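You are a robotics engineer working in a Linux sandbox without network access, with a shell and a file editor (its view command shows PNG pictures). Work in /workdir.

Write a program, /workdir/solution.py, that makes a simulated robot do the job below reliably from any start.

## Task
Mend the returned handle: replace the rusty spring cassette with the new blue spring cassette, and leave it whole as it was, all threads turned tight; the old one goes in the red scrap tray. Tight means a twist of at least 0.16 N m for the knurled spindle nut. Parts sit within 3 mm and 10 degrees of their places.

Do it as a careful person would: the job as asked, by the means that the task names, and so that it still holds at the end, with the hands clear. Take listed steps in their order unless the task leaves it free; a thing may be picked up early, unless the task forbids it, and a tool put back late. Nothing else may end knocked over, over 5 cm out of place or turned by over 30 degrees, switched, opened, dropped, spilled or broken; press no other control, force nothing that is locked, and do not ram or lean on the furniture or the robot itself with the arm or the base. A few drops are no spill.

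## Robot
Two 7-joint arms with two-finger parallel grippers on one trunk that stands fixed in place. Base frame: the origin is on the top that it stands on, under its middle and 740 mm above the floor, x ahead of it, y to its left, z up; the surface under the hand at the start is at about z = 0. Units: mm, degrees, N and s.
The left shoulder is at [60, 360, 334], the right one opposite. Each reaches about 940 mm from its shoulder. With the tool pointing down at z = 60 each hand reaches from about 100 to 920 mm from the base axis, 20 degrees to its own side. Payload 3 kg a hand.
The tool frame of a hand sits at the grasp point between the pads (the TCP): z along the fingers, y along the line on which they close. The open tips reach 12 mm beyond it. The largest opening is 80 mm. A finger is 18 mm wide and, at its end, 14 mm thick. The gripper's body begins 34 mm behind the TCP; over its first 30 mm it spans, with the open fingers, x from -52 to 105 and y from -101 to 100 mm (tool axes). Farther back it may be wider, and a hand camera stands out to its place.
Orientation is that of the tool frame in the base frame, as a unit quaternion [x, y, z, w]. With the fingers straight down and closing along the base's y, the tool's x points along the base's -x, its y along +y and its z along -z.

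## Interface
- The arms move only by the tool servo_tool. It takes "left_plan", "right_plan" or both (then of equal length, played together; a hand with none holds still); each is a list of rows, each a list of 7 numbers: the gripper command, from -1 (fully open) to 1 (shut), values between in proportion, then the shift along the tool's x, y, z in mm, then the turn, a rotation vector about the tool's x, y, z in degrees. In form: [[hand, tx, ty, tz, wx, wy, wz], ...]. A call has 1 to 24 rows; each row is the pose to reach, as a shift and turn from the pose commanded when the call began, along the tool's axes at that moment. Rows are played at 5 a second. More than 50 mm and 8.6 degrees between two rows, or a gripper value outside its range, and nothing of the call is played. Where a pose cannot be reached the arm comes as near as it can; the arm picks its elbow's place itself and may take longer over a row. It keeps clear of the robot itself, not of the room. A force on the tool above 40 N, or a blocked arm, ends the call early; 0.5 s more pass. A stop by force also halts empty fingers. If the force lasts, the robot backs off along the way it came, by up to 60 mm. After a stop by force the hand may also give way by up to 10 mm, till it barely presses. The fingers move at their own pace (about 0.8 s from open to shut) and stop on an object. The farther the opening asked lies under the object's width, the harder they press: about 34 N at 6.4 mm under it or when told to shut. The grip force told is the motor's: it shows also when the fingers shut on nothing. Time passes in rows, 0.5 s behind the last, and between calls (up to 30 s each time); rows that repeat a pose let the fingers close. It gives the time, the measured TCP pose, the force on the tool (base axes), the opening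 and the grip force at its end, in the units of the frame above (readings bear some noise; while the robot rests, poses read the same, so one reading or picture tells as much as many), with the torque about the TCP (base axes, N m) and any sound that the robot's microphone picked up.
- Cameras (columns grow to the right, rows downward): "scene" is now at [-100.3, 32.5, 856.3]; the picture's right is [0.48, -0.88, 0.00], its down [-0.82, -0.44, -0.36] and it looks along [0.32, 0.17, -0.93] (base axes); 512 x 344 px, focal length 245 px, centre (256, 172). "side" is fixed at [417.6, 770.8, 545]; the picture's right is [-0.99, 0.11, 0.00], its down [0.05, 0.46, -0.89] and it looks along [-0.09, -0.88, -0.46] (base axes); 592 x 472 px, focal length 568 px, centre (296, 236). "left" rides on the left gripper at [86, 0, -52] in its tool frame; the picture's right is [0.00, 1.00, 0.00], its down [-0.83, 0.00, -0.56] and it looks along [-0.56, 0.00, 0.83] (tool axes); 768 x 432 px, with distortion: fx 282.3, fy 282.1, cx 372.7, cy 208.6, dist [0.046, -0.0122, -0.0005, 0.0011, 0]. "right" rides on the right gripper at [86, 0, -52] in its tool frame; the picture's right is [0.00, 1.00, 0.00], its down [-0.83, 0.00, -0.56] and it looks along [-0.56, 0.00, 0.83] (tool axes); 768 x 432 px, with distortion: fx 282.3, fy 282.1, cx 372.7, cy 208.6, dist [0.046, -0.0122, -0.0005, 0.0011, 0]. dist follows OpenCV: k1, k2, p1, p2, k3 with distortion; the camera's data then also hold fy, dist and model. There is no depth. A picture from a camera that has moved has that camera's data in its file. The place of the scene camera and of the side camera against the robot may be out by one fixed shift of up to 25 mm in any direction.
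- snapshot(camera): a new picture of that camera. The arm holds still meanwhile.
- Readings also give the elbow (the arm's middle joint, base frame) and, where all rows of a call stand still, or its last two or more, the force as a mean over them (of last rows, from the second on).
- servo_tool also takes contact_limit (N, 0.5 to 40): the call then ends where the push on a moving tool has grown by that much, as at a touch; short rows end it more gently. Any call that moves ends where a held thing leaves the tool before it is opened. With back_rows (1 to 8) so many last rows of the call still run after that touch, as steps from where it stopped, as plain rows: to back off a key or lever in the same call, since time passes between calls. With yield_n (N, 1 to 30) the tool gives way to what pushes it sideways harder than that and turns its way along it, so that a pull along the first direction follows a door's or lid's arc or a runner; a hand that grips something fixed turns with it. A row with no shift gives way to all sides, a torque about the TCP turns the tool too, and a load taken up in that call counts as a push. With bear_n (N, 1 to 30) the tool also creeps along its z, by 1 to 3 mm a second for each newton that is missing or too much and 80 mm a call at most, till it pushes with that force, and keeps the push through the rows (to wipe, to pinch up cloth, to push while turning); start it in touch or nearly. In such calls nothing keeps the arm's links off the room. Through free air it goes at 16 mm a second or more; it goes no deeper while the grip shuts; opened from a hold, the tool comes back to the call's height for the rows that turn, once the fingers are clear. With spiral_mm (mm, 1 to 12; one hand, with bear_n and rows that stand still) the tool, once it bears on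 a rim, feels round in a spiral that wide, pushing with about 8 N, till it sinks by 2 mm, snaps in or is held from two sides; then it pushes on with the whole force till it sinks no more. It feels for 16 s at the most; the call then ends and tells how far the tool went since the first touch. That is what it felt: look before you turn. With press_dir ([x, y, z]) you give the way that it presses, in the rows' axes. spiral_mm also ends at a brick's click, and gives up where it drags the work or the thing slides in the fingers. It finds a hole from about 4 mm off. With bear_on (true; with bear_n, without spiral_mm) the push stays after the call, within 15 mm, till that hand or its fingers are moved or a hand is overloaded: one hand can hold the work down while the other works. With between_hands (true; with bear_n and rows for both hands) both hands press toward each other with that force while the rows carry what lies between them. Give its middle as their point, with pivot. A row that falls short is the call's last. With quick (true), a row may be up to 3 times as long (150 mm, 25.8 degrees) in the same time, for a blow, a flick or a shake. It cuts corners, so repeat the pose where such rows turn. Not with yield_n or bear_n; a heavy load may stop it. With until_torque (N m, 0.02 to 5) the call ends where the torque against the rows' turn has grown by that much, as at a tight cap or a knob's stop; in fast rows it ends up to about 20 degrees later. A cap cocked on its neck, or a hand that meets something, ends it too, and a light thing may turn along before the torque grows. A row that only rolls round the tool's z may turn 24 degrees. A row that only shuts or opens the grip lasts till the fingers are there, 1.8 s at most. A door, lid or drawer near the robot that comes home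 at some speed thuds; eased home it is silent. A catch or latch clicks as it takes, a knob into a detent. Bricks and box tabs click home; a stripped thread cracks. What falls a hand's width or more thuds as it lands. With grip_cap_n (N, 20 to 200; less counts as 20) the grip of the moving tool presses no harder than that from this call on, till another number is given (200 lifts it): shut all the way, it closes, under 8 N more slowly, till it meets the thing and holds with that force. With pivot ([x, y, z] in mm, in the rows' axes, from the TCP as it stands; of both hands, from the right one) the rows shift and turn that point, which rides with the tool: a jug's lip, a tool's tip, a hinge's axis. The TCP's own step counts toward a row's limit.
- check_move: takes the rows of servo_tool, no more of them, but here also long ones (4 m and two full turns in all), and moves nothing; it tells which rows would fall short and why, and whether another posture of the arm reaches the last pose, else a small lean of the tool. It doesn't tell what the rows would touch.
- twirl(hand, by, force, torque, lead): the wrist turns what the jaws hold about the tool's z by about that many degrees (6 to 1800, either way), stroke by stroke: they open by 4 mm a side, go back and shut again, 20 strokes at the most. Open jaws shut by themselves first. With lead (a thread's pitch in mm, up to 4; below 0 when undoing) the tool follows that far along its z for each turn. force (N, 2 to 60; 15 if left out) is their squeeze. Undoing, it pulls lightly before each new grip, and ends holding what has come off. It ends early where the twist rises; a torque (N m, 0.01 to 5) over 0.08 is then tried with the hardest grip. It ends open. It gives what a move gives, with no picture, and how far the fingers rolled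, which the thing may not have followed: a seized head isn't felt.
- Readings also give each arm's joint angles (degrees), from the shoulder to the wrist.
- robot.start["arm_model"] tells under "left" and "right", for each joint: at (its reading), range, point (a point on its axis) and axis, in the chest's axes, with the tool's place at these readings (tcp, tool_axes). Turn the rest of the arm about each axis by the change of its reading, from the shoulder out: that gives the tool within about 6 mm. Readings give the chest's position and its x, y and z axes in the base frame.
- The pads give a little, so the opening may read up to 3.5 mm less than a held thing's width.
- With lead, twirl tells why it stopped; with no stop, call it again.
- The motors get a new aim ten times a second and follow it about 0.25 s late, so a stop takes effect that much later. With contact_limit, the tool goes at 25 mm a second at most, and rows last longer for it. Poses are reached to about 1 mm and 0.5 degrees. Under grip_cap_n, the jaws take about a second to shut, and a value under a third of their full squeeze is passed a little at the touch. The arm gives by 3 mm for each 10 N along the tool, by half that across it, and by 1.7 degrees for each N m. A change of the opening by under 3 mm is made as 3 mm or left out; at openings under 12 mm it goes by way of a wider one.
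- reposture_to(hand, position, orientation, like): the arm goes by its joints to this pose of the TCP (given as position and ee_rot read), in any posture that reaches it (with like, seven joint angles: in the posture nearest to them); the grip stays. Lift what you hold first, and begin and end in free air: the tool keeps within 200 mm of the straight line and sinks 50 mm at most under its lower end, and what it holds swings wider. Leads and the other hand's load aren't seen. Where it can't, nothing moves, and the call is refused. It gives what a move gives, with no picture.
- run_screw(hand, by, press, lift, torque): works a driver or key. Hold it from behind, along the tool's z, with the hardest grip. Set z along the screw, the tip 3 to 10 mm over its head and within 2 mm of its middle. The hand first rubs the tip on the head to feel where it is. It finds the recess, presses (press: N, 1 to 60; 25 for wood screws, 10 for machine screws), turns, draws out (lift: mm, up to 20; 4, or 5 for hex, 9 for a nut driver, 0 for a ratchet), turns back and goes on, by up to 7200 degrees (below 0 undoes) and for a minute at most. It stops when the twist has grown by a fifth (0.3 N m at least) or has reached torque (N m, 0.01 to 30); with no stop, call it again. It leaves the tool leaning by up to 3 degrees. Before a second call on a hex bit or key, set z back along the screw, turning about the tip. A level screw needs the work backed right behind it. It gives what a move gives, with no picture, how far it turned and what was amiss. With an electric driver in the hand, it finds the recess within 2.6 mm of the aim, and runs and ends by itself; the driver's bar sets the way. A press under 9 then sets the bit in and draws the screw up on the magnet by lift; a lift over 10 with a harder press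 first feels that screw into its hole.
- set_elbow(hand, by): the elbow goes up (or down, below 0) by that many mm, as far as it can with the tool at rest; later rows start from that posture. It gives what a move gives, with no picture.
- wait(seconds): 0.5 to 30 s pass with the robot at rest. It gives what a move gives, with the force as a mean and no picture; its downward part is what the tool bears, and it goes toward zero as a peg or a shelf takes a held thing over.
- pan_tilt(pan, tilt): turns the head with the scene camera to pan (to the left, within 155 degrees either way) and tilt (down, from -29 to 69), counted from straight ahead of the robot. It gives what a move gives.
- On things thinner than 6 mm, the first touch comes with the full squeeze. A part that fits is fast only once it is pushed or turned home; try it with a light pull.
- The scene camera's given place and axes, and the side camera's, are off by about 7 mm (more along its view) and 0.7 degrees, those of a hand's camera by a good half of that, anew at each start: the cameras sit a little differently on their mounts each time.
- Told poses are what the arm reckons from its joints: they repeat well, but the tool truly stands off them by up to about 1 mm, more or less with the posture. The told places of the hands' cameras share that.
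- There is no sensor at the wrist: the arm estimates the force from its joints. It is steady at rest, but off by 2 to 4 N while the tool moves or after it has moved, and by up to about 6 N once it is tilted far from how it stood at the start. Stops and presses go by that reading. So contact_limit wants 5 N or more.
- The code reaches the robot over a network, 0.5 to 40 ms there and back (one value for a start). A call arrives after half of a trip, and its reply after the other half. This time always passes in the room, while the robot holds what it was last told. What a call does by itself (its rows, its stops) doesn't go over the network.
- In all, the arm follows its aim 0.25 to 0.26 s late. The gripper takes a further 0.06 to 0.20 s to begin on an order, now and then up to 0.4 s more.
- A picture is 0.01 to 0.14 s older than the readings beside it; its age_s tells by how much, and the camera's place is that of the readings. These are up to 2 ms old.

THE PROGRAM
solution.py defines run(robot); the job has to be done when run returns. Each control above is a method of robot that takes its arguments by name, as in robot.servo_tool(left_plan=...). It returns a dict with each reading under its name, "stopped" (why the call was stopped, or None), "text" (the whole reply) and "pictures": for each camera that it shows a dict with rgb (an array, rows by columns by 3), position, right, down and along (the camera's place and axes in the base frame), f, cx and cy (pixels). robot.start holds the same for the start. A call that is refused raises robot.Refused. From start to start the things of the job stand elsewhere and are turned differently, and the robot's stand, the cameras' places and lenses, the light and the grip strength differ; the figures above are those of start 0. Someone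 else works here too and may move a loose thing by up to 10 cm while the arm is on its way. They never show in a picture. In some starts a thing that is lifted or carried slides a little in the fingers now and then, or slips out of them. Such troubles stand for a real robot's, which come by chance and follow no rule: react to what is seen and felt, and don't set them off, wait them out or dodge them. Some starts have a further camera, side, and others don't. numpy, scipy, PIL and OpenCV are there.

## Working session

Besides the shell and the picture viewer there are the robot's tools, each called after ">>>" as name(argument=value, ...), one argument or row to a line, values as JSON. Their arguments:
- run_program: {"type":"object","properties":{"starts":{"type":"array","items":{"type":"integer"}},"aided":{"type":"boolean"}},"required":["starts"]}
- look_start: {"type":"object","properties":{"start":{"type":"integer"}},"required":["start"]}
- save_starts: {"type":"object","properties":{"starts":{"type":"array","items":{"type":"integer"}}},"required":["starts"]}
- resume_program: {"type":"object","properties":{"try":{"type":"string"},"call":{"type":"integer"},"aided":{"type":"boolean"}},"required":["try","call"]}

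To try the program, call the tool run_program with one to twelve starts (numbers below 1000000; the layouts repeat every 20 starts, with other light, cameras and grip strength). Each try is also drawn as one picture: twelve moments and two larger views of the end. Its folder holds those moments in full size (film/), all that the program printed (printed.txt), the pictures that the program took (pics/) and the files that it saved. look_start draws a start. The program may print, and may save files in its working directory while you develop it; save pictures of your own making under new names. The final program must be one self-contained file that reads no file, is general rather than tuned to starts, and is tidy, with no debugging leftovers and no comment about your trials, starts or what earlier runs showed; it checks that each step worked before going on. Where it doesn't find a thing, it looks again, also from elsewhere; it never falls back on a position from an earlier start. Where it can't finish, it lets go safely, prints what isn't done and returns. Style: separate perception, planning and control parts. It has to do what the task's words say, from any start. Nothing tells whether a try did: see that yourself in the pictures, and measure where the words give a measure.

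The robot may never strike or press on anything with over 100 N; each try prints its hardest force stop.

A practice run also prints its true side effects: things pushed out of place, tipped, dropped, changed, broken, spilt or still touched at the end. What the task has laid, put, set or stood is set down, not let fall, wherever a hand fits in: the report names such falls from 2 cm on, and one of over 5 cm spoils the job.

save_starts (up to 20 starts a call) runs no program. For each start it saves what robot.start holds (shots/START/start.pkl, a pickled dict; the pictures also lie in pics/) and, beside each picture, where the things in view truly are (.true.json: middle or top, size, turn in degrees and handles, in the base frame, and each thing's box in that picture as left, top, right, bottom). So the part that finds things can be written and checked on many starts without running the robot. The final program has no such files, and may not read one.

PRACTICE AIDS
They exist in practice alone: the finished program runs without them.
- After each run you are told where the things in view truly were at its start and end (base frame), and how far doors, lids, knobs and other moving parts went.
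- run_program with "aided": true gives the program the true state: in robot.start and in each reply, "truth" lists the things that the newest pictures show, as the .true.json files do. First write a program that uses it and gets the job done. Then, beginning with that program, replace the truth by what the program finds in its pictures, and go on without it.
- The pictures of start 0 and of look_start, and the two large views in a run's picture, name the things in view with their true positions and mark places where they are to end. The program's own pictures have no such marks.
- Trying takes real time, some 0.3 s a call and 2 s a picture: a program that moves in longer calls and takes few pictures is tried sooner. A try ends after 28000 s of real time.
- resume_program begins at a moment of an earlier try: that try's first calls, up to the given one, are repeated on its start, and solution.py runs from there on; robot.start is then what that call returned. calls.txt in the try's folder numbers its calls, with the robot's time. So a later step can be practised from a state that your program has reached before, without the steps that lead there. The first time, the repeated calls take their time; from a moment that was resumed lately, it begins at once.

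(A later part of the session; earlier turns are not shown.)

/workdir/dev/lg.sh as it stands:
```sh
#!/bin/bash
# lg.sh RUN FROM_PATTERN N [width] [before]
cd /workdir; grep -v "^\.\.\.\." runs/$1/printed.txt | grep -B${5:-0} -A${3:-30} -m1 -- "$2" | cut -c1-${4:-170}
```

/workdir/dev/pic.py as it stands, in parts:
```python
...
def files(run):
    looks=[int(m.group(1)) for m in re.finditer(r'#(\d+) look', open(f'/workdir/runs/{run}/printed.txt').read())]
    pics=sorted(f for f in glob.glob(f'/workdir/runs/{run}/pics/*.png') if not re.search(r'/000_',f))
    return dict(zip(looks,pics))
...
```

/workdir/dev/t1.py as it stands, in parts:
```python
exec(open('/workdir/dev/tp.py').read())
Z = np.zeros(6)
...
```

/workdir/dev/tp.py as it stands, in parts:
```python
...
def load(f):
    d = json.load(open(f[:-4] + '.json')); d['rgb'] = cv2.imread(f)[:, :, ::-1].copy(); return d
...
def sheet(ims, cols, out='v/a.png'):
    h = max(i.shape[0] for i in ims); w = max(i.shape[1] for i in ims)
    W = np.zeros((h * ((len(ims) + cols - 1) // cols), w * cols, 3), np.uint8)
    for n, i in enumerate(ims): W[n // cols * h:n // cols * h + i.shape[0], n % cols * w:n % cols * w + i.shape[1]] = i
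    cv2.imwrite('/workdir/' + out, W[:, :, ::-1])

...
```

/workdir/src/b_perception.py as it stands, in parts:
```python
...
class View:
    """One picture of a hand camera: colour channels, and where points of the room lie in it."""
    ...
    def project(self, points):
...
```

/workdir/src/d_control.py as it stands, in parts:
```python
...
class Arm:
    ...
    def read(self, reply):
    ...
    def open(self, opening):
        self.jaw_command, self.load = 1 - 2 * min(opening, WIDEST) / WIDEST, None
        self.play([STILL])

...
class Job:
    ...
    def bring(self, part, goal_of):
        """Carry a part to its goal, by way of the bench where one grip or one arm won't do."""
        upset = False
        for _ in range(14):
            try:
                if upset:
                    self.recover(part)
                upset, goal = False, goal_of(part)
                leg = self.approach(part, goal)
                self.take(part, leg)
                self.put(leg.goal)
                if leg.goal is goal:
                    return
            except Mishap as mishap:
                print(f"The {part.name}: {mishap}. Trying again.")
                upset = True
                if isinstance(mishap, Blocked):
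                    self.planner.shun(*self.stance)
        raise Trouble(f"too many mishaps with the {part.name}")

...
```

>>> run_program(
  starts=[1,3,4,7,8,11,13,16,19,2],
  aided=true,
)

```text
start 1: the program ran to its end; ended at 416 s after 120 calls; force stops 0; side effects: none; picture: runs/026_start1/film.png
truly, at the start (base frame, mm): blue spring cassette middle [358.0, -275.0, 7.0], turned -49.0 degrees; dust cup middle [300.0, -20.0, 100.0], turned -90.0 degrees; red scrap tray top [290.0, 260.0, 4.0], turned -90.0 degrees; returns carton middle [620.0, 410.0, 65.0], turned -88.0 degrees; handle leaflet middle [539.0, 37.0, 133.0], turned -80.0 degrees; foam block middle [870.0, 340.0, 130.0]; test bin middle [620.0, -500.0, 38.0], turned -93.0 degrees; red scrap tray middle [290.0, 260.0, 13.0], turned -90.0 degrees
truly, at the end (base frame, mm): blue spring cassette middle [358.0, -275.0, 7.0], turned -49.0 degrees; stop cam middle [300.0, -16.0, 98.0], turned -90.0 degrees; knurled spindle nut middle [302.0, -3.0, 108.0], turned 166.0 degrees; dust cup middle [140.0, -80.0, 20.0], turned -91.0 degrees; rusty spring cassette middle [300.0, -22.0, 87.0], turned -90.0 degrees; red scrap tray top [290.0, 260.0, 4.0], turned -90.0 degrees
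RUE [302.0, -3.0, 108.0] y166.0 t0
  spindle spindle n (300.3 -19.9 102.0 y0.4 t0.0) dz 0.0 share 0.42 TRUE [302.0, -3.0, 108.0] y166.0 t0
  leg spindle n None 11.5s
Stopped: no arm can carry the spindle nut to its place. Not done: take off the nut; take off the stop cam; put the rusty cassette in the scrap tray; fit the blue cassette; fit the stop cam; fit the nut and turn it tight; press on the dust cup.
   #115 407s l servo1  (332.1 -270.2 339.0 y0.2 t33.9) f[0,0,2] op46.0/0  
   #116 409s l repos  (294.0 -145.3 405.7 y1.0 t15.2) q[56,5,6,101,12,84,60] f[0,-1,1] op46.0/0  dq 2
   #117 410s l repos  (248.7 19.1 388.1 y-1.6 t0.3) q[62,-30,-1,140,0,70,60] f[1,0,1] op46.0/0  dq 1
   #118 412s l repos  (464.0 175.1 389.6 y13.0 t11.5) q[51,-23,-27,132,1,68,38] f[2,0,0] op46.0/0  dq 3
   #119 414s l repos  (547.8 470.7 362.0 y30.7 t14.2) q[46,-16,-59,123,0,67,19] f[1,0,2] op46.0/0  dq 1
   #120 416s l repos  (412.3 786.1 355.7 y49.9 t10.1) q[40,-10,-90,115,0,65,0] f[2,0,1] op46.0/0  dq 0
.........................................................................................................................................................................................................................................................................................................................................................................................................................................................................................................................................................................................................................................................................................................................................................................................................................................................................................................................................................................................................................................................................................................................................................................................................................................................................................................................................................................................................................................................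...................................................................................................

start 3: the program ran to its end; ended at 529 s after 166 calls; force stops 0; side effects: old cassette was dropped, not set down; rusty spring cassette was let fall 10 cm into its place; picture: runs/026_start3/film.png
truly, at the start (base frame, mm): blue spring cassette middle [182.0, -86.0, 7.0], turned -166.0 degrees; dust cup middle [300.0, -70.0, 100.0], turned -90.0 degrees; red scrap tray top [290.0, 210.0, 4.0], turned -90.0 degrees; handle leaflet middle [487.0, -124.0, 133.0], turned -93.0 degrees; returns carton middle [620.0, 360.0, 65.0], turned -88.0 degrees; foam block middle [870.0, 290.0, 130.0]; test bin middle [620.0, -550.0, 38.0], turned -93.0 degrees; red scrap tray middle [290.0, 210.0, 13.0], turned -90.0 degrees
truly, at the end (base frame, mm): blue spring cassette middle [182.0, -86.0, 7.0], turned -166.0 degrees; stop cam middle [300.0, -122.0, 85.0], turned -89.0 degrees; knurled spindle nut middle [300.0, -16.0, 86.0], turned 154.0 degrees; dust cup middle [299.0, -320.0, 20.0], turned -60.0 degrees; rusty spring cassette middle [398.0, 27.0, 20.0], turned -84.0 degrees; red scrap tray top [290.0, 210.0, 4.0], turned -90.0 degrees
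8.0, 27.0, 20.0] y-84.0 t56
   #161 519s l repos  (331.9 -60.4 339.3 y-0.1 t33.8) q[42,5,6,111,24,89,42] f[4,-1,2] op57.6/0  dq 3
   #162 look left {'knur': ([300.0, -16.0, 86.0], 154.0, 180), 'rust': ([398.0, 27.0, 20.0], -84.0, 56)}
  find rusty spr 520 (330.3 215.5 4.0 y-50.8 t0.0) share 0.31 TRUE [398.0, 27.0, 20.0] y-84.0 t56
LANDED rusty spring cassette (array([98., 97., 20.]), 'tilt', 56) found False
Stopped: the rusty spring cassette is not to be seen. Not done: put the rusty cassette in the scrap tray; fit the blue cassette; fit the stop cam; fit the nut and turn it tight; press on the dust cup.
   #163 523s l servo1  (331.9 -60.2 339.6 y-0.1 t33.8) f[4,-2,2] op57.6/0  
   #164 525s l repos  (539.6 175.7 365.8 y16.2 t19.8) q[24,0,-9,112,16,80,28] f[0,-2,2] op57.6/0  dq 17
   #165 527s l repos  (571.8 498.7 384.1 y33.0 t12.0) q[40,-5,-57,114,8,73,14] f[1,0,2] op57.6/0  dq 1
   #166 529s l repos  (411.7 785.7 355.0 y49.9 t10.0) q[38,-10,-88,115,0,65,0] f[2,-2,0] op57.6/0  dq 2
.........................................................................................................................................................................................................................................................................................................................................................................................................................................................................................................................................................................................................................................................................................................................................................................................................................................................................................................................................................................................................................................................................................................................................................................................................................................................................................................................................................................................................................................................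...................................................................................................

start 4: the program ran to its end; ended at 110 s after 57 calls; force stops 0; side effects: none; picture: runs/026_start4/film.png
truly, at the start (base frame, mm): blue spring cassette middle [351.0, -225.0, 7.0], turned 161.0 degrees; dust cup middle [300.0, -20.0, 100.0], turned -90.0 degrees; red scrap tray top [290.0, 260.0, 4.0], turned -90.0 degrees; foam block middle [870.0, 340.0, 130.0]; returns carton middle [620.0, 410.0, 65.0], turned -88.0 degrees; test bin middle [620.0, -500.0, 38.0], turned -93.0 degrees; handle leaflet middle [537.0, -37.0, 133.0], turned -91.0 degrees; foam block middle [970.0, 340.0, 130.0]
truly, at the end (base frame, mm): blue spring cassette middle [351.0, -225.0, 7.0], turned 161.0 degrees; stop cam middle [300.0, -16.0, 97.0], turned -90.0 degrees; knurled spindle nut middle [300.0, -20.0, 108.0], turned -90.0 degrees; dust cup middle [154.0, -63.0, 28.0], turned -90.0 degrees; rusty spring cassette middle [300.0, -22.0, 87.0], turned -90.0 degrees; red scrap tray top [290.0, 260.0, 4.0], turned -90.0 degrees
0.4 339.0 y-0.2 t34.1) q[41,5,6,111,24,89,42] f[0,0,-1] op76.0/0  dq 3
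   #51 look left {'dust': ([154.0, -63.0, 28.0], -90.0, 90)}
   #52 101s l repos  (332.1 170.0 339.8 y0.1 t33.9) q[24,-19,1,136,14,94,23] f[0,0,0] op76.0/0  dq 0
   #53 look left {'dust': ([154.0, -63.0, 28.0], -90.0, 90)}
LANDED dust cup (array([-146.,  -44.,   28.]), 'tilt', 90) found False
Stopped: the dust cup is not to be seen. Not done: take off the dust cup; take off the nut; take off the stop cam; put the rusty cassette in the scrap tray; fit the blue cassette; fit the stop cam; fit the nut and turn it tight; press on the dust cup.
   #54 104s l servo1  (332.2 170.0 339.8 y0.2 t33.9) f[0,0,0] op76.0/0  
   #55 106s l repos  (462.1 319.7 354.1 y12.7 t25.6) q[30,-16,-30,129,10,84,15] f[0,0,-1] op76.0/0  dq 1
   #56 108s l repos  (501.6 545.9 351.6 y30.6 t18.6) q[32,-12,-57,122,6,75,6] f[1,2,0] op76.0/0  dq 3
   #57 110s l repos  (413.5 786.1 355.1 y49.7 t10.1) q[41,-10,-90,115,0,65,0] f[0,0,0] op76.0/0  dq 1
................................................................................................................................................................................................................................................................................................................................................................................................................................................................................................................................................................................................................................................................................................................................................................................................................................................................................................................................................................................................................................................................................................................................................................................................................................................................................................................................................................................................................................................................................................................................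............................

start 7: the program ran to its end; ended at 305 s after 155 calls; force stops 0; side effects: none; picture: runs/026_start7/film.png
truly, at the start (base frame, mm): blue spring cassette middle [293.0, -276.0, 7.0], turned -120.0 degrees; dust cup middle [300.0, -20.0, 100.0], turned -90.0 degrees; red scrap tray top [290.0, 260.0, 4.0], turned -90.0 degrees; handle leaflet middle [520.0, 1.0, 133.0], turned -94.0 degrees; returns carton middle [620.0, 410.0, 65.0], turned -88.0 degrees; foam block middle [870.0, 340.0, 130.0]; red scrap tray middle [290.0, 260.0, 13.0], turned -90.0 degrees
truly, at the end (base frame, mm): blue spring cassette middle [293.0, -276.0, 7.0], turned -120.0 degrees; stop cam middle [300.0, -16.0, 97.0], turned -90.0 degrees; knurled spindle nut middle [300.0, -20.0, 108.0], turned -90.0 degrees; dust cup middle [178.0, -124.0, 28.0], turned 174.0 degrees; rusty spring cassette middle [300.0, -23.0, 87.0], turned -90.0 degrees; red scrap tray top [290.0, 260.0, 4.0], turned -90.0 degrees
52,23,92,37] f[-2,1,0] op76.2/0  dq 1
   #149 look left {'dust': ([178.0, -124.0, 28.0], 174.0, 90)}
  find dust cup 520 (175.4 -127.6 0.0 y0.0 t0.0) share 0.46 TRUE [178.0, -124.0, 28.0] y174.0 t90
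   #150 295s l repos  (332.4 -60.6 339.4 y-0.1 t33.9) q[42,5,6,111,24,89,42] f[1,0,0] op76.2/0  dq 3
   #151 look left {'dust': ([178.0, -124.0, 28.0], 174.0, 90)}
Stopped: the dust cup is not to be seen. Not done: take off the dust cup; take off the nut; take off the stop cam; put the rusty cassette in the scrap tray; fit the blue cassette; fit the stop cam; fit the nut and turn it tight; press on the dust cup.
   #152 298s l servo1  (332.4 -60.1 339.5 y0.0 t33.8) f[0,0,0] op76.2/0  
   #153 301s l repos  (539.6 176.0 365.3 y16.0 t19.9) q[24,0,-9,112,16,81,28] f[-1,0,1] op76.2/0  dq 17
   #154 303s l repos  (571.4 498.9 383.4 y33.3 t12.4) q[41,-5,-58,114,8,73,14] f[0,2,0] op76.2/0  dq 0
   #155 305s l repos  (413.3 785.8 355.2 y49.8 t10.0) q[40,-10,-90,115,0,65,0] f[0,1,0] op76.2/0  dq 0
............................................................................................................................................................................................................................................................................................................................................................................................................................................................................................................................................................................................................................................................................................................................................................................................................................................................................................................................................................................................................................................................................................................................................................................................................................................................................................................................................................................................................................................................................................................................................................

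start 8: the program ran to its end; ended at 655 s after 252 calls; force stops 0; side effects: none; picture: runs/026_start8/film.png
truly, at the start (base frame, mm): blue spring cassette middle [362.0, -179.0, 7.0], turned 12.0 degrees; dust cup middle [250.0, -70.0, 100.0], turned -90.0 degrees; red scrap tray top [240.0, 210.0, 4.0], turned -90.0 degrees; foam block middle [820.0, 290.0, 130.0]; test bin middle [570.0, -550.0, 38.0], turned -93.0 degrees; handle leaflet middle [561.0, -152.0, 133.0], turned -89.0 degrees; returns carton middle [570.0, 360.0, 65.0], turned -88.0 degrees; foam block middle [920.0, 290.0, 130.0]; open lock box middle [950.0, -30.0, 155.0], turned 90.0 degrees
truly, at the end (base frame, mm): blue spring cassette middle [431.0, -16.0, 17.0], turned -137.0 degrees; stop cam middle [248.0, -124.0, 85.0], turned -95.0 degrees; knurled spindle nut middle [249.0, -15.0, 86.0], turned 179.0 degrees; dust cup middle [101.0, -160.0, 20.0], turned 77.0 degrees; rusty spring cassette middle [261.0, 207.0, 11.0], turned 31.0 degrees; red scrap tray top [240.0, 210.0, 4.0], turned -90.0 degrees
8) q[42,5,6,111,24,89,42] f[-2,1,-2] op57.0/0  dq 3
   #247 look left {'blue': ([431.0, -16.0, 17.0], -137.0, 90), 'stop': ([248.0, -124.0, 85.0], -95.0, 180)}
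  spindle blue spri (249.7 -69.8 80.0 y-88.5 t0.0) dz 0.0 share 0.23 TRUE [431.0, -16.0, 17.0] y-137.0 t90
LANDED blue spring cassette (array([181.,  54.,  17.]), 'tilt', 90) found False
Stopped: the blue spring cassette is not to be seen. Not done: fit the blue cassette; fit the stop cam; fit the nut and turn it tight; press on the dust cup.
   #248 647s l servo1  (332.2 -59.9 338.9 y0.1 t33.8) f[-2,1,-2] op57.0/0  
   #249 649s l repos  (323.3 71.8 387.8 y-5.5 t0.4) q[46,-30,1,140,1,70,41] f[-3,-1,0] op57.0/0  dq 2
   #250 650s l repos  (487.7 239.6 389.5 y10.6 t11.5) q[42,-23,-28,132,1,68,27] f[-3,0,0] op57.0/0  dq 3
   #251 653s l repos  (539.0 507.4 362.1 y29.7 t14.5) q[40,-15,-58,123,2,66,13] f[-2,0,0] op57.0/0  dq 3
   #252 654s l repos  (413.3 785.8 355.3 y50.2 t10.0) q[39,-10,-89,115,0,65,0] f[-2,-1,-1] op57.0/0  dq 1
............................................................................................................................................................................................................................................................................................................................................................................................................................................................................................................................................................................................................................................................................................................................................................................................................................................................................................................................................................................................................................................................................................................................................................................................................................................................................................................................................................................................................................................................................................................................................................

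start 11: the program ran to its end; ended at 424 s after 139 calls; force stops 0; side effects: old cassette was dropped, not set down; rusty spring cassette was let fall 12 cm into its place; picture: runs/026_start11/film.png
truly, at the start (base frame, mm): blue spring cassette middle [364.0, -225.0, 7.0], turned 66.0 degrees; dust cup middle [300.0, -20.0, 100.0], turned -90.0 degrees; red scrap tray top [290.0, 260.0, 4.0], turned -90.0 degrees; handle leaflet middle [554.0, 25.0, 133.0], turned -101.0 degrees; returns carton middle [620.0, 410.0, 65.0], turned -88.0 degrees; foam block middle [870.0, 340.0, 130.0]
truly, at the end (base frame, mm): 
,23,92,37] f[0,0,0] op57.4/0  dq 1
   #133 look left 
  find rusty spr 520 (347.2 204.6 0.0 y-116.4 t0.0) share 0.31 
   #134 415s l repos  (332.5 -60.5 339.5 y0.3 t34.0) q[42,5,6,110,24,89,42] f[0,0,-1] op57.4/0  dq 2
   #135 look left 
  find rusty spr 520 (253.7 339.9 0.0 y-157.2 t0.0) share 0.32 
  find rusty spr 520 (251.8 213.4 4.0 y-139.0 t0.0) share 0.40 
LANDED rusty spring cassette [] found False
Stopped: the rusty spring cassette is not to be seen. Not done: put the rusty cassette in the scrap tray; fit the blue cassette; fit the stop cam; fit the nut and turn it tight; press on the dust cup.
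   #136 419s l servo1  (332.4 -60.4 339.5 y0.3 t33.8) f[0,0,-1] op57.4/0  
   #137 420s l repos  (541.3 177.0 366.0 y16.3 t20.1) q[24,0,-9,112,16,81,28] f[0,-2,-1] op57.4/0  dq 17
   #138 423s l repos  (572.6 500.0 384.5 y33.2 t12.5) q[41,-4,-59,113,8,73,14] f[2,0,0] op57.4/0  dq 1
   #139 424s l repos  (412.8 786.6 355.1 y50.0 t10.2) q[40,-10,-90,115,0,65,0] f[2,-1,-1] op57.4/0  dq 0
............................................................................................................................................................................................................................................................................................................................................................................................................................................................................................................................................................................................................................................................................................................................................................................................................................................................................................................................................................................................................................................................................................................................................................................................................................................................................................................................................................................................................................................................................................................................................................

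start 13: the program ran to its end; ended at 705 s after 273 calls; force stops 1, the hardest at 52 N; side effects: none; picture: runs/026_start13/film.png
truly, at the start (base frame, mm): blue spring cassette middle [133.0, -135.0, 7.0], turned -4.0 degrees; dust cup middle [300.0, -120.0, 100.0], turned -90.0 degrees; red scrap tray top [290.0, 160.0, 4.0], turned -90.0 degrees; handle leaflet middle [582.0, -152.0, 133.0], turned -96.0 degrees; foam block middle [870.0, 240.0, 130.0]; returns carton middle [620.0, 310.0, 65.0], turned -88.0 degrees
truly, at the end (base frame, mm): blue spring cassette middle [218.0, -226.0, 7.0], turned -49.0 degrees; stop cam middle [301.0, -171.0, 85.0], turned -89.0 degrees; knurled spindle nut middle [300.0, -66.0, 86.0], turned -156.0 degrees; dust cup middle [339.0, -360.0, 20.0], turned -139.0 degrees; rusty spring cassette middle [287.0, 163.0, 11.0], turned -147.0 degrees; red scrap tray top [290.0, 164.0, 4.0], turned -88.0 degrees; test bin middle [620.0, -600.0, 38.0], turned -93.0 degrees
,2] op57.4/0 stops so far: 1, the hardest at 52 N dq 3
   #269 look left {'blue': ([218.0, -226.0, 7.0], -49.0, 180), 'knur': ([300.0, -66.0, 86.0], -156.0, 180)}
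LANDED blue spring cassette (array([ -82., -106.,    7.]), 'tilt', 180) found (array([ -84., -104.,    0.]), 0)
  leg blue spri None 5.0s
Stopped: no arm can carry the blue spring cassette to its place. Not done: fit the blue cassette; fit the stop cam; fit the nut and turn it tight; press on the dust cup.
   #270 698s l servo1  (332.0 -59.9 339.2 y0.1 t33.9) f[0,0,2] op57.4/0 stops so far: 1, the hardest at 52 N 
   #271 701s l repos  (539.4 176.5 365.6 y16.0 t20.0) q[24,0,-9,112,16,81,28] f[0,2,2] op57.4/0 stops so far: 1, the hardest at 52 N dq 17
   #272 703s l repos  (571.2 499.0 384.0 y33.0 t12.3) q[39,-5,-56,114,8,73,14] f[2,0,1] op57.4/0 stops so far: 1, the hardest at 52 N dq 1
   #273 705s l repos  (410.8 785.5 354.9 y49.9 t10.2) q[39,-10,-89,115,1,65,-1] f[1,1,2] op57.4/0 stops so far: 1, the hardest at 52 N dq 1
............................................................................................................................................................................................................................................................................................................................................................................................................................................................................................................................................................................................................................................................................................................................................................................................................................................................................................................................................................................................................................................................................................................................................................................................................................................................................................................................................................................................................................................................................................................................................................

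start 16: the program ran to its end; ended at 373 s after 104 calls; force stops 0; side effects: none; picture: runs/026_start16/film.png
truly, at the start (base frame, mm): blue spring cassette middle [348.0, -197.0, 7.0], turned 110.0 degrees; dust cup middle [300.0, 80.0, 100.0], turned -90.0 degrees; red scrap tray top [290.0, 360.0, 4.0], turned -90.0 degrees; handle leaflet middle [494.0, 98.0, 133.0], turned -82.0 degrees; returns carton middle [620.0, 510.0, 65.0], turned -88.0 degrees; red scrap tray middle [290.0, 360.0, 13.0], turned -90.0 degrees; test bin middle [620.0, -400.0, 38.0], turned -93.0 degrees
truly, at the end (base frame, mm): blue spring cassette middle [348.0, -197.0, 7.0], turned 110.0 degrees; knurled spindle nut middle [299.0, 98.0, 108.0], turned -146.0 degrees; dust cup middle [140.0, 160.0, 20.0], turned 60.0 degrees; red scrap tray top [290.0, 360.0, 4.0], turned -90.0 degrees
0 TRUE [299.0, 98.0, 108.0] y-146.0 t0
  find spindle n 520 (339.1 86.2 8.0 y0.0 t0.0) share 0.62 TRUE [299.0, 98.0, 108.0] y-146.0 t0
  find spindle n 520 (306.0 94.1 80.0 y0.0 t0.0) share 0.69 TRUE [299.0, 98.0, 108.0] y-146.0 t0
  leg spindle n None 11.1s
Stopped: no arm can carry the spindle nut to its place. Not done: take off the nut; take off the stop cam; put the rusty cassette in the scrap tray; fit the blue cassette; fit the stop cam; fit the nut and turn it tight; press on the dust cup.
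   #100 366s r servo1  (192.5 130.2 339.5 y-0.0 t34.1) f[0,0,0] op45.1/0  
   #101 367s r repos  (231.3 -9.3 387.7 y10.1 t0.4) q[64,-30,0,140,0,70,54] f[1,2,-1] op45.1/0  dq 0
   #102 369s r repos  (457.6 -161.3 390.2 y-7.2 t11.4) q[53,-23,-27,132,1,68,35] f[2,1,-1] op45.1/0  dq 3
   #103 372s r repos  (550.1 -460.9 361.8 y-27.9 t14.5) q[48,-17,-60,124,0,66,18] f[1,0,-2] op45.1/0  dq 0
   #104 373s r repos  (412.1 -786.1 355.1 y-50.0 t10.0) q[40,-10,-90,115,0,65,0] f[1,-1,-1] op45.1/0  dq 0
............................................................................................................................................................................................................................................................................................................................................................................................................................................................................................................................................................................................................................................................................................................................................................................................................................................................................................................................................................................................................................................................................................................................................................................................................................................................................................................................................................................................................................................................................................................................................................

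start 19: the program ran to its end; ended at 403 s after 135 calls; force stops 0; side effects: rusty spring cassette was let fall 5 cm into its place; picture: runs/026_start19/film.png
truly, at the start (base frame, mm): blue spring cassette middle [182.0, -147.0, 7.0], turned 120.0 degrees; dust cup middle [300.0, 30.0, 100.0], turned -90.0 degrees; red scrap tray top [290.0, 310.0, 4.0], turned -90.0 degrees; handle leaflet middle [501.0, -48.0, 133.0], turned -103.0 degrees; returns carton middle [620.0, 460.0, 65.0], turned -88.0 degrees; red scrap tray middle [290.0, 310.0, 13.0], turned -90.0 degrees; test bin middle [620.0, -450.0, 38.0], turned -93.0 degrees
truly, at the end (base frame, mm): blue spring cassette middle [182.0, -147.0, 7.0], turned 120.0 degrees; stop cam middle [300.0, -27.0, 85.0], turned -92.0 degrees; knurled spindle nut middle [300.0, 83.0, 86.0], turned -169.0 degrees; dust cup middle [140.0, 120.0, 20.0], turned -90.0 degrees; rusty spring cassette middle [300.0, 356.0, 21.0], turned -153.0 degrees; red scrap tray top [291.0, 311.0, 4.0], turned -90.0 degrees
y-0.2 t33.8) q[34,-9,3,126,20,90,32] f[-2,2,1] op57.7/0  dq 1
   #131 look right {'rust': ([300.0, 356.0, 21.0], -153.0, 90)}
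  find rusty spr 520 (232.2 379.0 0.0 y81.5 t0.0) share 0.31 TRUE [300.0, 356.0, 21.0] y-153.0 t90
  find rusty spr 520 (326.3 265.9 4.0 y-36.1 t0.0) share 0.36 TRUE [300.0, 356.0, 21.0] y-153.0 t90
LANDED rusty spring cassette (array([ -1., 326.,  21.]), 'tilt', 90) found False
Stopped: the rusty spring cassette is not to be seen. Not done: put the rusty cassette in the scrap tray; fit the blue cassette; fit the stop cam; fit the nut and turn it tight; press on the dust cup.
   #132 397s r servo1  (332.5 -60.1 339.1 y-0.1 t33.8) f[-2,2,1] op57.7/0  
   #133 399s r repos  (497.5 -248.5 359.1 y-14.5 t23.7) q[34,-9,-25,123,14,82,22] f[0,1,0] op57.7/0  dq 3
   #134 400s r repos  (534.7 -520.2 364.0 y-31.9 t16.7) q[36,-9,-57,119,8,74,10] f[0,1,-1] op57.7/0  dq 3
   #135 403s r repos  (413.6 -785.4 355.1 y-49.7 t9.8) q[40,-10,-90,115,0,65,0] f[1,0,0] op57.7/0  dq 0
............................................................................................................................................................................................................................................................................................................................................................................................................................................................................................................................................................................................................................................................................................................................................................................................................................................................................................................................................................................................................................................................................................................................................................................................................................................................................................................................................................................................................................................................................................................................................................

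start 2: the program ran to its end; ended at 114 s after 64 calls; force stops 1, the hardest at 40 N; side effects: none; picture: runs/026_start2/film.png
truly, at the start (base frame, mm): blue spring cassette middle [184.0, -262.0, 7.0], turned -34.0 degrees; dust cup middle [250.0, -20.0, 100.0], turned -90.0 degrees; red scrap tray top [240.0, 260.0, 4.0], turned -90.0 degrees; returns carton middle [570.0, 410.0, 65.0], turned -88.0 degrees; foam block middle [820.0, 340.0, 130.0]; handle leaflet middle [440.0, -103.0, 133.0], turned -100.0 degrees; test bin middle [570.0, -500.0, 38.0], turned -93.0 degrees; red scrap tray middle [240.0, 260.0, 13.0], turned -90.0 degrees
truly, at the end (base frame, mm): blue spring cassette middle [184.0, -262.0, 7.0], turned -34.0 degrees; stop cam middle [250.0, -16.0, 97.0], turned -90.0 degrees; knurled spindle nut middle [250.0, -20.0, 108.0], turned -90.0 degrees; dust cup middle [141.0, -33.0, 28.0], turned 180.0 degrees; rusty spring cassette middle [250.0, -23.0, 87.0], turned -90.0 degrees; red scrap tray top [240.0, 260.0, 4.0], turned -90.0 degrees
0] y180.0 t90
LANDED dust cup (array([-108.,  -13.,   28.]), 'tilt', 90) found False
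Stopped: the dust cup is not to be seen. Not done: take off the dust cup; take off the nut; take off the stop cam; put the rusty cassette in the scrap tray; fit the blue cassette; fit the stop cam; fit the nut and turn it tight; press on the dust cup.
   #60 106s l servo1  (332.1 -60.2 339.3 y0.0 t34.0) f[0,1,0] op75.9/0 stops so far: 1, the hardest at 40 N 
   #61 108s l repos  (322.8 71.4 388.2 y-5.7 t0.3) q[46,-30,2,140,1,70,41] f[1,-1,0] op75.9/0 stops so far: 1, the hardest at 40 N dq 2
   #62 110s l repos  (488.0 240.5 389.7 y10.4 t11.5) q[42,-23,-28,132,1,68,27] f[1,0,0] op75.9/0 stops so far: 1, the hardest at 40 N dq 3
   #63 112s l repos  (537.7 508.6 361.7 y29.4 t14.7) q[40,-15,-58,123,2,67,12] f[2,0,0] op75.9/0 stops so far: 1, the hardest at 40 N dq 3
   #64 114s l repos  (413.2 785.8 354.9 y50.0 t10.1) q[40,-10,-90,115,-1,65,0] f[0,0,1] op75.9/0 stops so far: 1, the hardest at 40 N dq 1
..............................................................................................................................................................................................................................................................................................................................................................................................................................................................................................................................................................................................................................................................................................................................................................................................................................................................................................................................................................................................................................................................................................................................................................................................................................................................................................................................................................................................................................................................................................................................................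..............
```

```bash
cd /workdir; for d in $(ls -d runs/026_* | sort -V); do echo "== $d"; grep -h "^DROP\|^LANDED\|Trying again\|^Stopped\|N$" $d/printed.txt | grep -v "forced drop" | sed 's/ spring cassette//; s/array//g; s/ Trying again.//; s/ y[-0-9.]* t[0-9.]*)/)/; s/Not done.*//' | awk '/^DROP/{printf "%s ", $0; next} {print}' | sed 's/LANDED [a-z ]*/-> /; s/  */ /g' | cut -c1-170 | head -14; done
```

```text
== runs/026_start1
DROP dust cup at (176.3 -72.1 122.3) rel [-124. -53.] -> (([-112., -49., 20.]), 'tilt', 0) found (([-112., -48., 0.]), 0)
DROP dust cup at (177.9 -70.6 44.9) rel [-122. -51.] -> (([-116., -50., 20.]), 'tilt', 0) found (([-117., -49., 0.]), 0)
DROP spindle nut at (302.4 1.3 124.4) rel [ 2. 20.] -> (([ 2., 17., 108.]), 'tilt', 0) found (([-1., 37., 80.]), 0)
The spindle nut: it is not seen where it should be.
The spindle nut: it is not seen where it should be.
Stopped: no arm can carry the spindle nut to its place. 
== runs/026_start2
DROP dust cup at (140.3 -81.6 66.5) rel [-109. -61.] -> (([-108., -13., 28.]), 'tilt', 90) found False
Stopped: the dust cup is not to be seen. 
== runs/026_start3
DROP dust cup at (300.1 -320.4 113.9) rel [ -0. -250.] -> (([ -0., -250., 20.]), 'tilt', 0) found (([ 0., -251., 0.]), 0)
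DROP spindle nut at (300.2 -70.0 135.1) rel [0. 1.] -> (([ 0., 0., 114.]), 'tilt', 0) found (([ 0., 0., 102.]), 0)
DROP spindle nut at (300.6 -41.0 134.3) rel [ 1. 30.] -> (([ 0., 55., 86.]), 'tilt', 180) found (([ 0., 55., 80.]), 0)
DROP stop cam at (300.2 -120.2 125.1) rel [ 0. -50.] -> (([ 2., -44., 86.]), 'tilt', 6) found (([ 3., -49., 80.]), 0)
The rusty: it has slipped out of the fingers.
DROP rusty at (323.9 -1.8 132.9) rel [25. 65.] -> (([98., 97., 20.]), 'tilt', 56) found False
Stopped: the rusty is not to be seen. 
== runs/026_start4
DROP dust cup at (234.8 -51.5 123.6) rel [-65. -33.] -> (([-146., -44., 28.]), 'tilt', 90) found False
Stopped: the dust cup is not to be seen. 
== runs/026_start7
DROP dust cup at (253.3 -44.5 124.2) rel [-46. -24.] -> [] found (([-199., -59., 0.]), 0)
DROP dust cup at (185.1 -79.8 117.2) rel [-114. -59.] -> (([-122., -103., 28.]), 'tilt', 90) found (([-124., -107., 0.]), 0)
The dust cup: it is not seen where it should be.
The dust cup: it is not seen where it should be.
The dust cup: it is not seen where it should be.
The dust cup: it is not seen where it should be.
Stopped: the dust cup is not to be seen. 
== runs/026_start8
The dust cup: it has slipped out of the fingers.
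DROP dust cup at (139.7 -143.5 123.2) rel [-110. -73.] -> (([-104., -70., 20.]), 'tilt', 0) found (([-104., -69., 0.]), 0)
DROP spindle nut at (250.2 -16.4 126.1) rel [ 1. 53.] -> (([ 4., 51., 86.]), 'tilt', 0) found (([ 5., 50., 80.]), 0)
DROP stop cam at (250.5 -110.2 125.6) rel [ 1. -40.] -> (([ 0., 4., 98.]), 'tilt', 0) found (([ 0., 0., 93.]), 0)
DROP stop cam at (249.8 -79.1 124.9) rel [ 0. -10.] -> [] found (([ 1., -45., 80.]), 0)
DROP rusty at (262.3 -41.9 129.0) rel [13. 23.] -> [] found (([87., 8., 0.]), 0)
DROP rusty at (318.2 110.0 48.0) rel [ 73. 180.] -> [] found (([ 73., 168., 0.]), 0)
DROP blue at (321.2 -149.3 133.3) rel [ 72. -80.] -> [] found (([ 85., -95., 0.]), 0)
DROP blue at (346.1 -182.3 133.9) rel [ 98. -113.] -> [] found (([ 106., -102., 0.]), 0)
DROP blue at (323.1 -283.4 44.9) rel [ 75. -214.] -> (([ 78., -210., 7.]), 'tilt', 0) found (([ 76., -209., 0.]), 0)
DROP blue at (264.2 -106.5 129.3) rel [ 14. -36.] -> (([181., 54., 17.]), 'tilt', 90) found False
Stopped: the blue is not to be seen. 
== runs/026_start11
DROP dust cup at (140.1 -80.7 52.0) rel [-160. -61.] -> (([-160., -63., 20.]), 'tilt', 0) found (([-160., -63., 0.]), 0)
DROP spindle nut at (302.3 19.8 124.1) rel [ 2. 40.] -> (([ 0., 57., 86.]), 'tilt', 180) found (([ 2., 58., 80.]), 0)
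The stop cam: it has slipped out of the fingers.
DROP stop cam at (300.2 -50.6 125.5) rel [ 0. -30.] -> [] found (([ 0., -53., 80.]), 0)
DROP rusty at (315.8 229.8 134.0) rel [ 21. 249.] -> [] found False
Stopped: the rusty is not to be seen. 
== runs/026_start13
DROP dust cup at (342.2 -333.2 126.4) rel [ 42. -213.] -> (([ 43., -210., 20.]), 'tilt', 0) found (([ 43., -212., 0.]), 0)
DROP spindle nut at (300.4 -91.1 124.7) rel [ 0. 30.] -> (([-1., 67., 86.]), 'tilt', 180) found (([-0., 67., 80.]), 0)
DROP stop cam at (300.7 -170.0 125.2) rel [ 0. -50.] -> (([ 5., -40., 86.]), 'tilt', 7) found (([ 2., -43., 80.]), 0)
DROP stop cam at (294.5 -148.9 124.8) rel [-11. -37.] -> (([-20., -90., 89.]), 'tilt', 0) found (([-23., -93., 80.]), 0)
The stop cam: the jaws did not close on it.
The rusty: it has slipped out of the fingers.
DROP rusty at (327.1 70.6 139.4) rel [ 29. 190.] -> (([ 28., 177., 7.]), 'tilt', 0) found (([ 25., 178., 0.]), 0)
DROP blue at (212.7 -135.1 130.4) rel [-88. -15.] -> (([-109., -97., 7.]), 'tilt', 180) found (([-112., -97., 0.]), 0)
DROP blue at (207.1 -219.7 70.6) rel [ -93. -100.] -> (([-98., -98., 7.]), 'tilt', 180) found (([-100., -97., 0.]), 0)
DROP blue at (216.8 -226.0 90.3) rel [ -85. -106.] -> (([ -82., -106., 7.]), 'tilt', 180) found (([ -84., -104., 0.]), 0)
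Stopped: no arm can carry the blue to its place. 
== runs/026_start16
DROP dust cup at (201.8 137.6 123.7) rel [-98. 57.] -> (([-100., 58., 20.]), 'tilt', 0) found (([-100., 58., 0.]), 0)
DROP dust cup at (143.4 158.2 43.1) rel [-157. 77.] -> (([-150., 73., 20.]), 'tilt', 0) found (([-150., 74., 0.]), 0)
DROP spindle nut at (298.9 102.9 127.7) rel [-1. 24.] -> (([ -1., 18., 108.]), 'tilt', 0) found (([ 2., 43., 80.]), 0)
The spindle nut: it is not seen where it should be.
Stopped: no arm can carry the spindle nut to its place. 
== runs/026_start19
DROP dust cup at (140.3 121.8 84.5) rel [-160. 91.] -> (([-161., 91., 20.]), 'tilt', 0) found (([-162., 92., 0.]), 0)
DROP spindle nut at (300.2 84.6 129.2) rel [-0. 55.] -> (([-2., 54., 86.]), 'tilt', 0) found (([-5., 53., 80.]), 0)
DROP stop cam at (300.9 -20.9 125.2) rel [ 0. -51.] -> (([ -4., -42., 86.]), 'tilt', 6) found (([ -4., -47., 80.]), 0)
DROP rusty at (313.1 240.9 84.9) rel [ 13. 211.] -> (([ -1., 326., 21.]), 'tilt', 90) found False
Stopped: the rusty is not to be seen. 
```

```bash
cd /workdir && cat dev/pic.py dev/tp.py; ls runs/026_start13/pics | head -5; grep -n "look.*{" runs/026_start13/printed.txt | cut -c1-150 | sed -n '1,4p;20,40p'; grep -n "look.*{" runs/026_start8/printed.txt | cut -c1-150 | head -8; dev/lg.sh 026_start11 "DROP rusty" 8 170 3
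```

```text
# pic.py cols scale run:call ... -> v/a.png ; call = hook number
import sys, glob, re, cv2, numpy as np
def files(run):
    looks=[int(m.group(1)) for m in re.finditer(r'#(\d+) look', open(f'/workdir/runs/{run}/printed.txt').read())]
    pics=sorted(f for f in glob.glob(f'/workdir/runs/{run}/pics/*.png') if not re.search(r'/000_',f))
    return dict(zip(looks,pics))
if __name__=='__main__':
    cols,scale=int(sys.argv[1]),float(sys.argv[2]); ims=[]
    for a in sys.argv[3:]:
        run,calls=a.split(':')
        for c in calls.split(','):
            im=cv2.resize(cv2.imread(files(run)[int(c)]),None,fx=scale,fy=scale,interpolation=cv2.INTER_AREA)
            cv2.putText(im,run+':'+c,(4,14),0,.45,(0,255,255),1); ims.append(im)
    h,w=ims[0].shape[:2]; W=np.zeros((h*((len(ims)+cols-1)//cols),w*cols,3),np.uint8)
    for n,i in enumerate(ims): W[n//cols*h:n//cols*h+h,n%cols*w:n%cols*w+w]=i
    cv2.imwrite('/workdir/v/a.png',W)
import sys, json, glob, time
exec(open('/workdir/src/a_head.py').read() + open('/workdir/src/b_perception.py').read() + open('/workdir/src/c_planning.py').read())
np.set_printoptions(suppress=True, linewidth=200, precision=2)
def load(f):
    d = json.load(open(f[:-4] + '.json')); d['rgb'] = cv2.imread(f)[:, :, ::-1].copy(); return d
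def xyz(p): return None if p is None else np.r_[p[:3, 3], heading(p)].round(2)
def overlay(view, outline, pose, k=4, half=70):
    pts = view.project(view.seen_edges(outline, pose)[0]); c = pts.mean(0).astype(int)
    im = np.clip(255 * (view.rgb / 1.3) ** .7, 0, 255).astype(np.uint8)
    im = cv2.copyMakeBorder(im, 400, 400, 400, 400, 0); c = np.clip(c, -200, 900)
    im = cv2.resize(im[c[1] + 400 - half:c[1] + 400 + half, c[0] + 400 - half:c[0] + 400 + half], None, fx=k, fy=k, interpolation=cv2.INTER_CUBIC)
    for p in pts: cv2.circle(im, tuple(((p - c + half + .5) * k - .5).round().astype(int).tolist()), 1, (0, 255, 0), -1)
    return im
def sheet(ims, cols, out='v/a.png'):
    h = max(i.shape[0] for i in ims); w = max(i.shape[1] for i in ims)
    W = np.zeros((h * ((len(ims) + cols - 1) // cols), w * cols, 3), np.uint8)
    for n, i in enumerate(ims): W[n // cols * h:n // cols * h + i.shape[0], n % cols * w:n % cols * w + i.shape[1]] = i
    cv2.imwrite('/workdir/' + out, W[:, :, ::-1])

import pickle
def chains_of(start):
    chest = shift(*start['chest position']); chest[:3, :3] = np.array(start['chest axes']).T
    return {s: Chain(start['arm_model'][s], chest) for s in ('left', 'right')}
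000_left.json
000_left.png
000_right.json
000_right.png
000_scene.json
91:   #71 look left {'knur': ([299.0, -53.0, 86.0], -156.0, 180)}
99:   #73 look left {'knur': ([299.0, -53.0, 86.0], -156.0, 180)}
110:   #83 look left {'knur': ([300.0, -66.0, 86.0], -156.0, 180)}
115:   #85 look left {'knur': ([300.0, -66.0, 86.0], -156.0, 180)}
231:   #164 look left {'knur': ([300.0, -66.0, 86.0], -156.0, 180)}
239:   #168 look left {'knur': ([300.0, -66.0, 86.0], -156.0, 180)}
281:   #200 look left {'blue': ([191.0, -217.0, 7.0], -54.0, 180), 'knur': ([300.0, -66.0, 86.0], -156.0, 180)}
284:   #202 look left {'blue': ([191.0, -217.0, 7.0], -54.0, 180), 'knur': ([300.0, -66.0, 86.0], -156.0, 180)}
287:   #204 look left {'blue': ([191.0, -217.0, 7.0], -54.0, 180), 'knur': ([300.0, -66.0, 86.0], -156.0, 180)}
290:   #207 look left {'blue': ([191.0, -217.0, 7.0], -54.0, 180), 'knur': ([300.0, -66.0, 86.0], -156.0, 180)}
293:   #210 look left {'blue': ([191.0, -217.0, 7.0], -54.0, 180), 'knur': ([300.0, -66.0, 86.0], -156.0, 180)}
296:   #212 look left {'blue': ([191.0, -217.0, 7.0], -54.0, 180), 'knur': ([300.0, -66.0, 86.0], -156.0, 180)}
299:   #214 look left {'blue': ([191.0, -217.0, 7.0], -54.0, 180), 'knur': ([300.0, -66.0, 86.0], -156.0, 180)}
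306:   #218 look left {'blue': ([191.0, -217.0, 7.0], -54.0, 180)}
318:   #227 look left {'blue': ([202.0, -218.0, 7.0], -52.0, 180), 'knur': ([300.0, -66.0, 86.0], -156.0, 180)}
321:   #229 look left {'blue': ([202.0, -218.0, 7.0], -52.0, 180), 'knur': ([300.0, -66.0, 86.0], -156.0, 180)}
325:   #232 look left {'blue': ([202.0, -218.0, 7.0], -52.0, 180), 'knur': ([300.0, -66.0, 86.0], -156.0, 180)}
328:   #235 look left {'blue': ([202.0, -218.0, 7.0], -52.0, 180), 'knur': ([300.0, -66.0, 86.0], -156.0, 180)}
332:   #238 look left {'blue': ([202.0, -218.0, 7.0], -52.0, 180), 'knur': ([300.0, -66.0, 86.0], -156.0, 180)}
335:   #240 look left {'blue': ([202.0, -218.0, 7.0], -52.0, 180), 'knur': ([300.0, -66.0, 86.0], -156.0, 180)}
337:   #242 look left {'blue': ([202.0, -218.0, 7.0], -52.0, 180), 'knur': ([300.0, -66.0, 86.0], -156.0, 180)}
342:   #245 look left {'blue': ([202.0, -218.0, 7.0], -52.0, 180), 'knur': ([300.0, -66.0, 86.0], -156.0, 180)}
354:   #254 look left {'blue': ([218.0, -226.0, 7.0], -49.0, 180), 'knur': ([300.0, -66.0, 86.0], -156.0, 180)}
357:   #256 look left {'blue': ([218.0, -226.0, 7.0], -49.0, 180), 'knur': ([300.0, -66.0, 86.0], -156.0, 180)}
361:   #259 look left {'blue': ([218.0, -226.0, 7.0], -49.0, 180), 'knur': ([300.0, -66.0, 86.0], -156.0, 180)}
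328:   #233 look left {'blue': ([431.0, -16.0, 17.0], -137.0, 90), 'stop': ([248.0, -124.0, 85.0], -95.0, 180)}
331:   #235 look left {'blue': ([431.0, -16.0, 17.0], -137.0, 90), 'stop': ([248.0, -124.0, 85.0], -95.0, 180)}
334:   #237 look left {'blue': ([431.0, -16.0, 17.0], -137.0, 90), 'stop': ([248.0, -124.0, 85.0], -95.0, 180)}
339:   #240 look left {'blue': ([431.0, -16.0, 17.0], -137.0, 90), 'stop': ([248.0, -124.0, 85.0], -95.0, 180)}
343:   #243 look left {'blue': ([431.0, -16.0, 17.0], -137.0, 90), 'stop': ([248.0, -124.0, 85.0], -95.0, 180)}
347:   #245 look left {'blue': ([431.0, -16.0, 17.0], -137.0, 90), 'stop': ([248.0, -124.0, 85.0], -95.0, 180)}
352:   #247 look left {'blue': ([431.0, -16.0, 17.0], -137.0, 90), 'stop': ([248.0, -124.0, 85.0], -95.0, 180)}
   #118 377s l servo3 grip_c=40 (300.5 -25.4 98.2 y-89.3 t29.9) f[-2,-1,2] op36.5/33  
   #119 379s l servo8  (300.3 -24.8 143.8 y-89.3 t29.8) f[-1,0,-2] op36.5/34  
   #120 383s l servo15  (307.7 259.3 135.4 y-0.3 t29.9) f[1,-1,0] op57.4/0 heard: thud 
DROP rusty spring cassette at (315.8 229.8 134.0 y-12.9 t0.7) rel [ 21. 249.]
The rusty spring cassette: forced drop. Trying again.
   #121 384s l servo1  (307.8 258.9 135.6 y-0.5 t29.8) f[1,-1,0] op57.4/0  
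   #122 386s l repos  (337.2 229.6 189.1 y-45.4 t34.1) q[33,-8,-3,149,-9,72,-10] f[-1,1,-1] op57.4/0  dq 1
   #123 look left 
  find rusty spr 520 (251.7 318.9 4.0 y128.9 t0.0) share 0.38 
   #124 389s l repos  (332.0 169.7 339.8 y0.1 t33.7) q[25,-19,1,136,14,94,23] f[0,0,-2] op57.4/0  dq 0
   #125 look left 
  find rusty spr 520 (360.8 -215.8 0.0 y-112.8 t0.0) share 0.38 
```

```bash
cd /workdir && cat > dev/crop.py <<'E'
# crop.py cols k half run:call:x,y,z ... -> v/a.png
import sys; sys.path.insert(0,'/workdir/dev')
exec(open('/workdir/dev/tp.py').read()); from pic import files
cols,k,half=int(sys.argv[1]),float(sys.argv[2]),int(sys.argv[3]); ims=[]
for a in sys.argv[4:]:
    run,calls,p=a.split(':'); p=np.array([float(x) for x in p.split(',')])
    for c in calls.split(','):
        d=load(files(run)[int(c)]); v=View(d,np.zeros(6)); u=np.clip(v.project(p[None])[0],0,[767,431]).astype(int)
        im=cv2.copyMakeBorder(d['rgb'],200,200,200,200,0)[u[1]+200-half:u[1]+200+half,u[0]+200-half:u[0]+200+half]
        im=cv2.resize(im,None,fx=k,fy=k,interpolation=cv2.INTER_CUBIC); cv2.putText(im,'%s:%s d%.0f'%(run[4:],c,np.linalg.norm(v.place-p)),(3,12),0,.4,(255,255,0),1); ims.append(im)
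sheet(ims,cols)
E
grep -h "look" runs/026_start8/printed.txt | grep -n "" | sed -n '8,30p' | cut -c1-30 | tr '\n' ' '; grep -h "look" runs/026_start1/printed.txt | tail -12 | cut -c1-14 | tr '\n' ' ';  grep -h "look" runs/026_start3/printed.txt | tail -9 | cut -c1-14 | tr '\n' ' '; grep -h "look" runs/026_start19/printed.txt | tail -9 | cut -c1-14 | tr '\n' ' '; grep -h "look" runs/026_start4/printed.txt | tail -8 | cut -c1-14 | tr '\n' ' '
python3 dev/crop.py 5 3 42 026_start13:71,73,83:299,-58,86 026_start13:200,218:191,-217,7 026_start8:233,240:431,-16,17 026_start8:233:248,-124,85 026_start11:123,125:290,290,10 026_start13:164:287,163,11  026_start4:51,53:154,-63,28 026_start3:162:398,27,20 026_start19:131:300,356,21
```

```text
8:   #29 look left  9:   #39 look left  10:   #41 look left  11:   #43 look left  12:   #53 look left  13:   #56 look left  14:   #68 look left  15:   #71 look left  16:   #87 look left  17:   #90 look left  18:   #100 look left  19:   #102 look left  20:   #112 look left  21:   #114 look left  22:   #124 look left  23:   #126 look left  24:   #138 look left  25:   #141 look left  26:   #150 look left  27:   #152 look left  28:   #162 look left  29:   #164 look left  30:   #171 look left     #88 look le    #91 look le    #93 look le    #95 look le    #97 look le    #99 look le    #102 look l    #104 look l    #107 look l    #109 look l    #111 look l    #114 look l    #137 look l    #139 look l    #148 look l    #150 look l    #152 look l    #155 look l    #158 look l    #160 look l    #162 look l    #107 look r    #109 look r    #118 look r    #120 look r    #122 look r    #125 look r    #127 look r    #129 look r    #131 look r    #29 look le    #39 look le    #41 look le    #44 look le    #47 look le    #49 look le    #51 look le    #53 look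 le 
```

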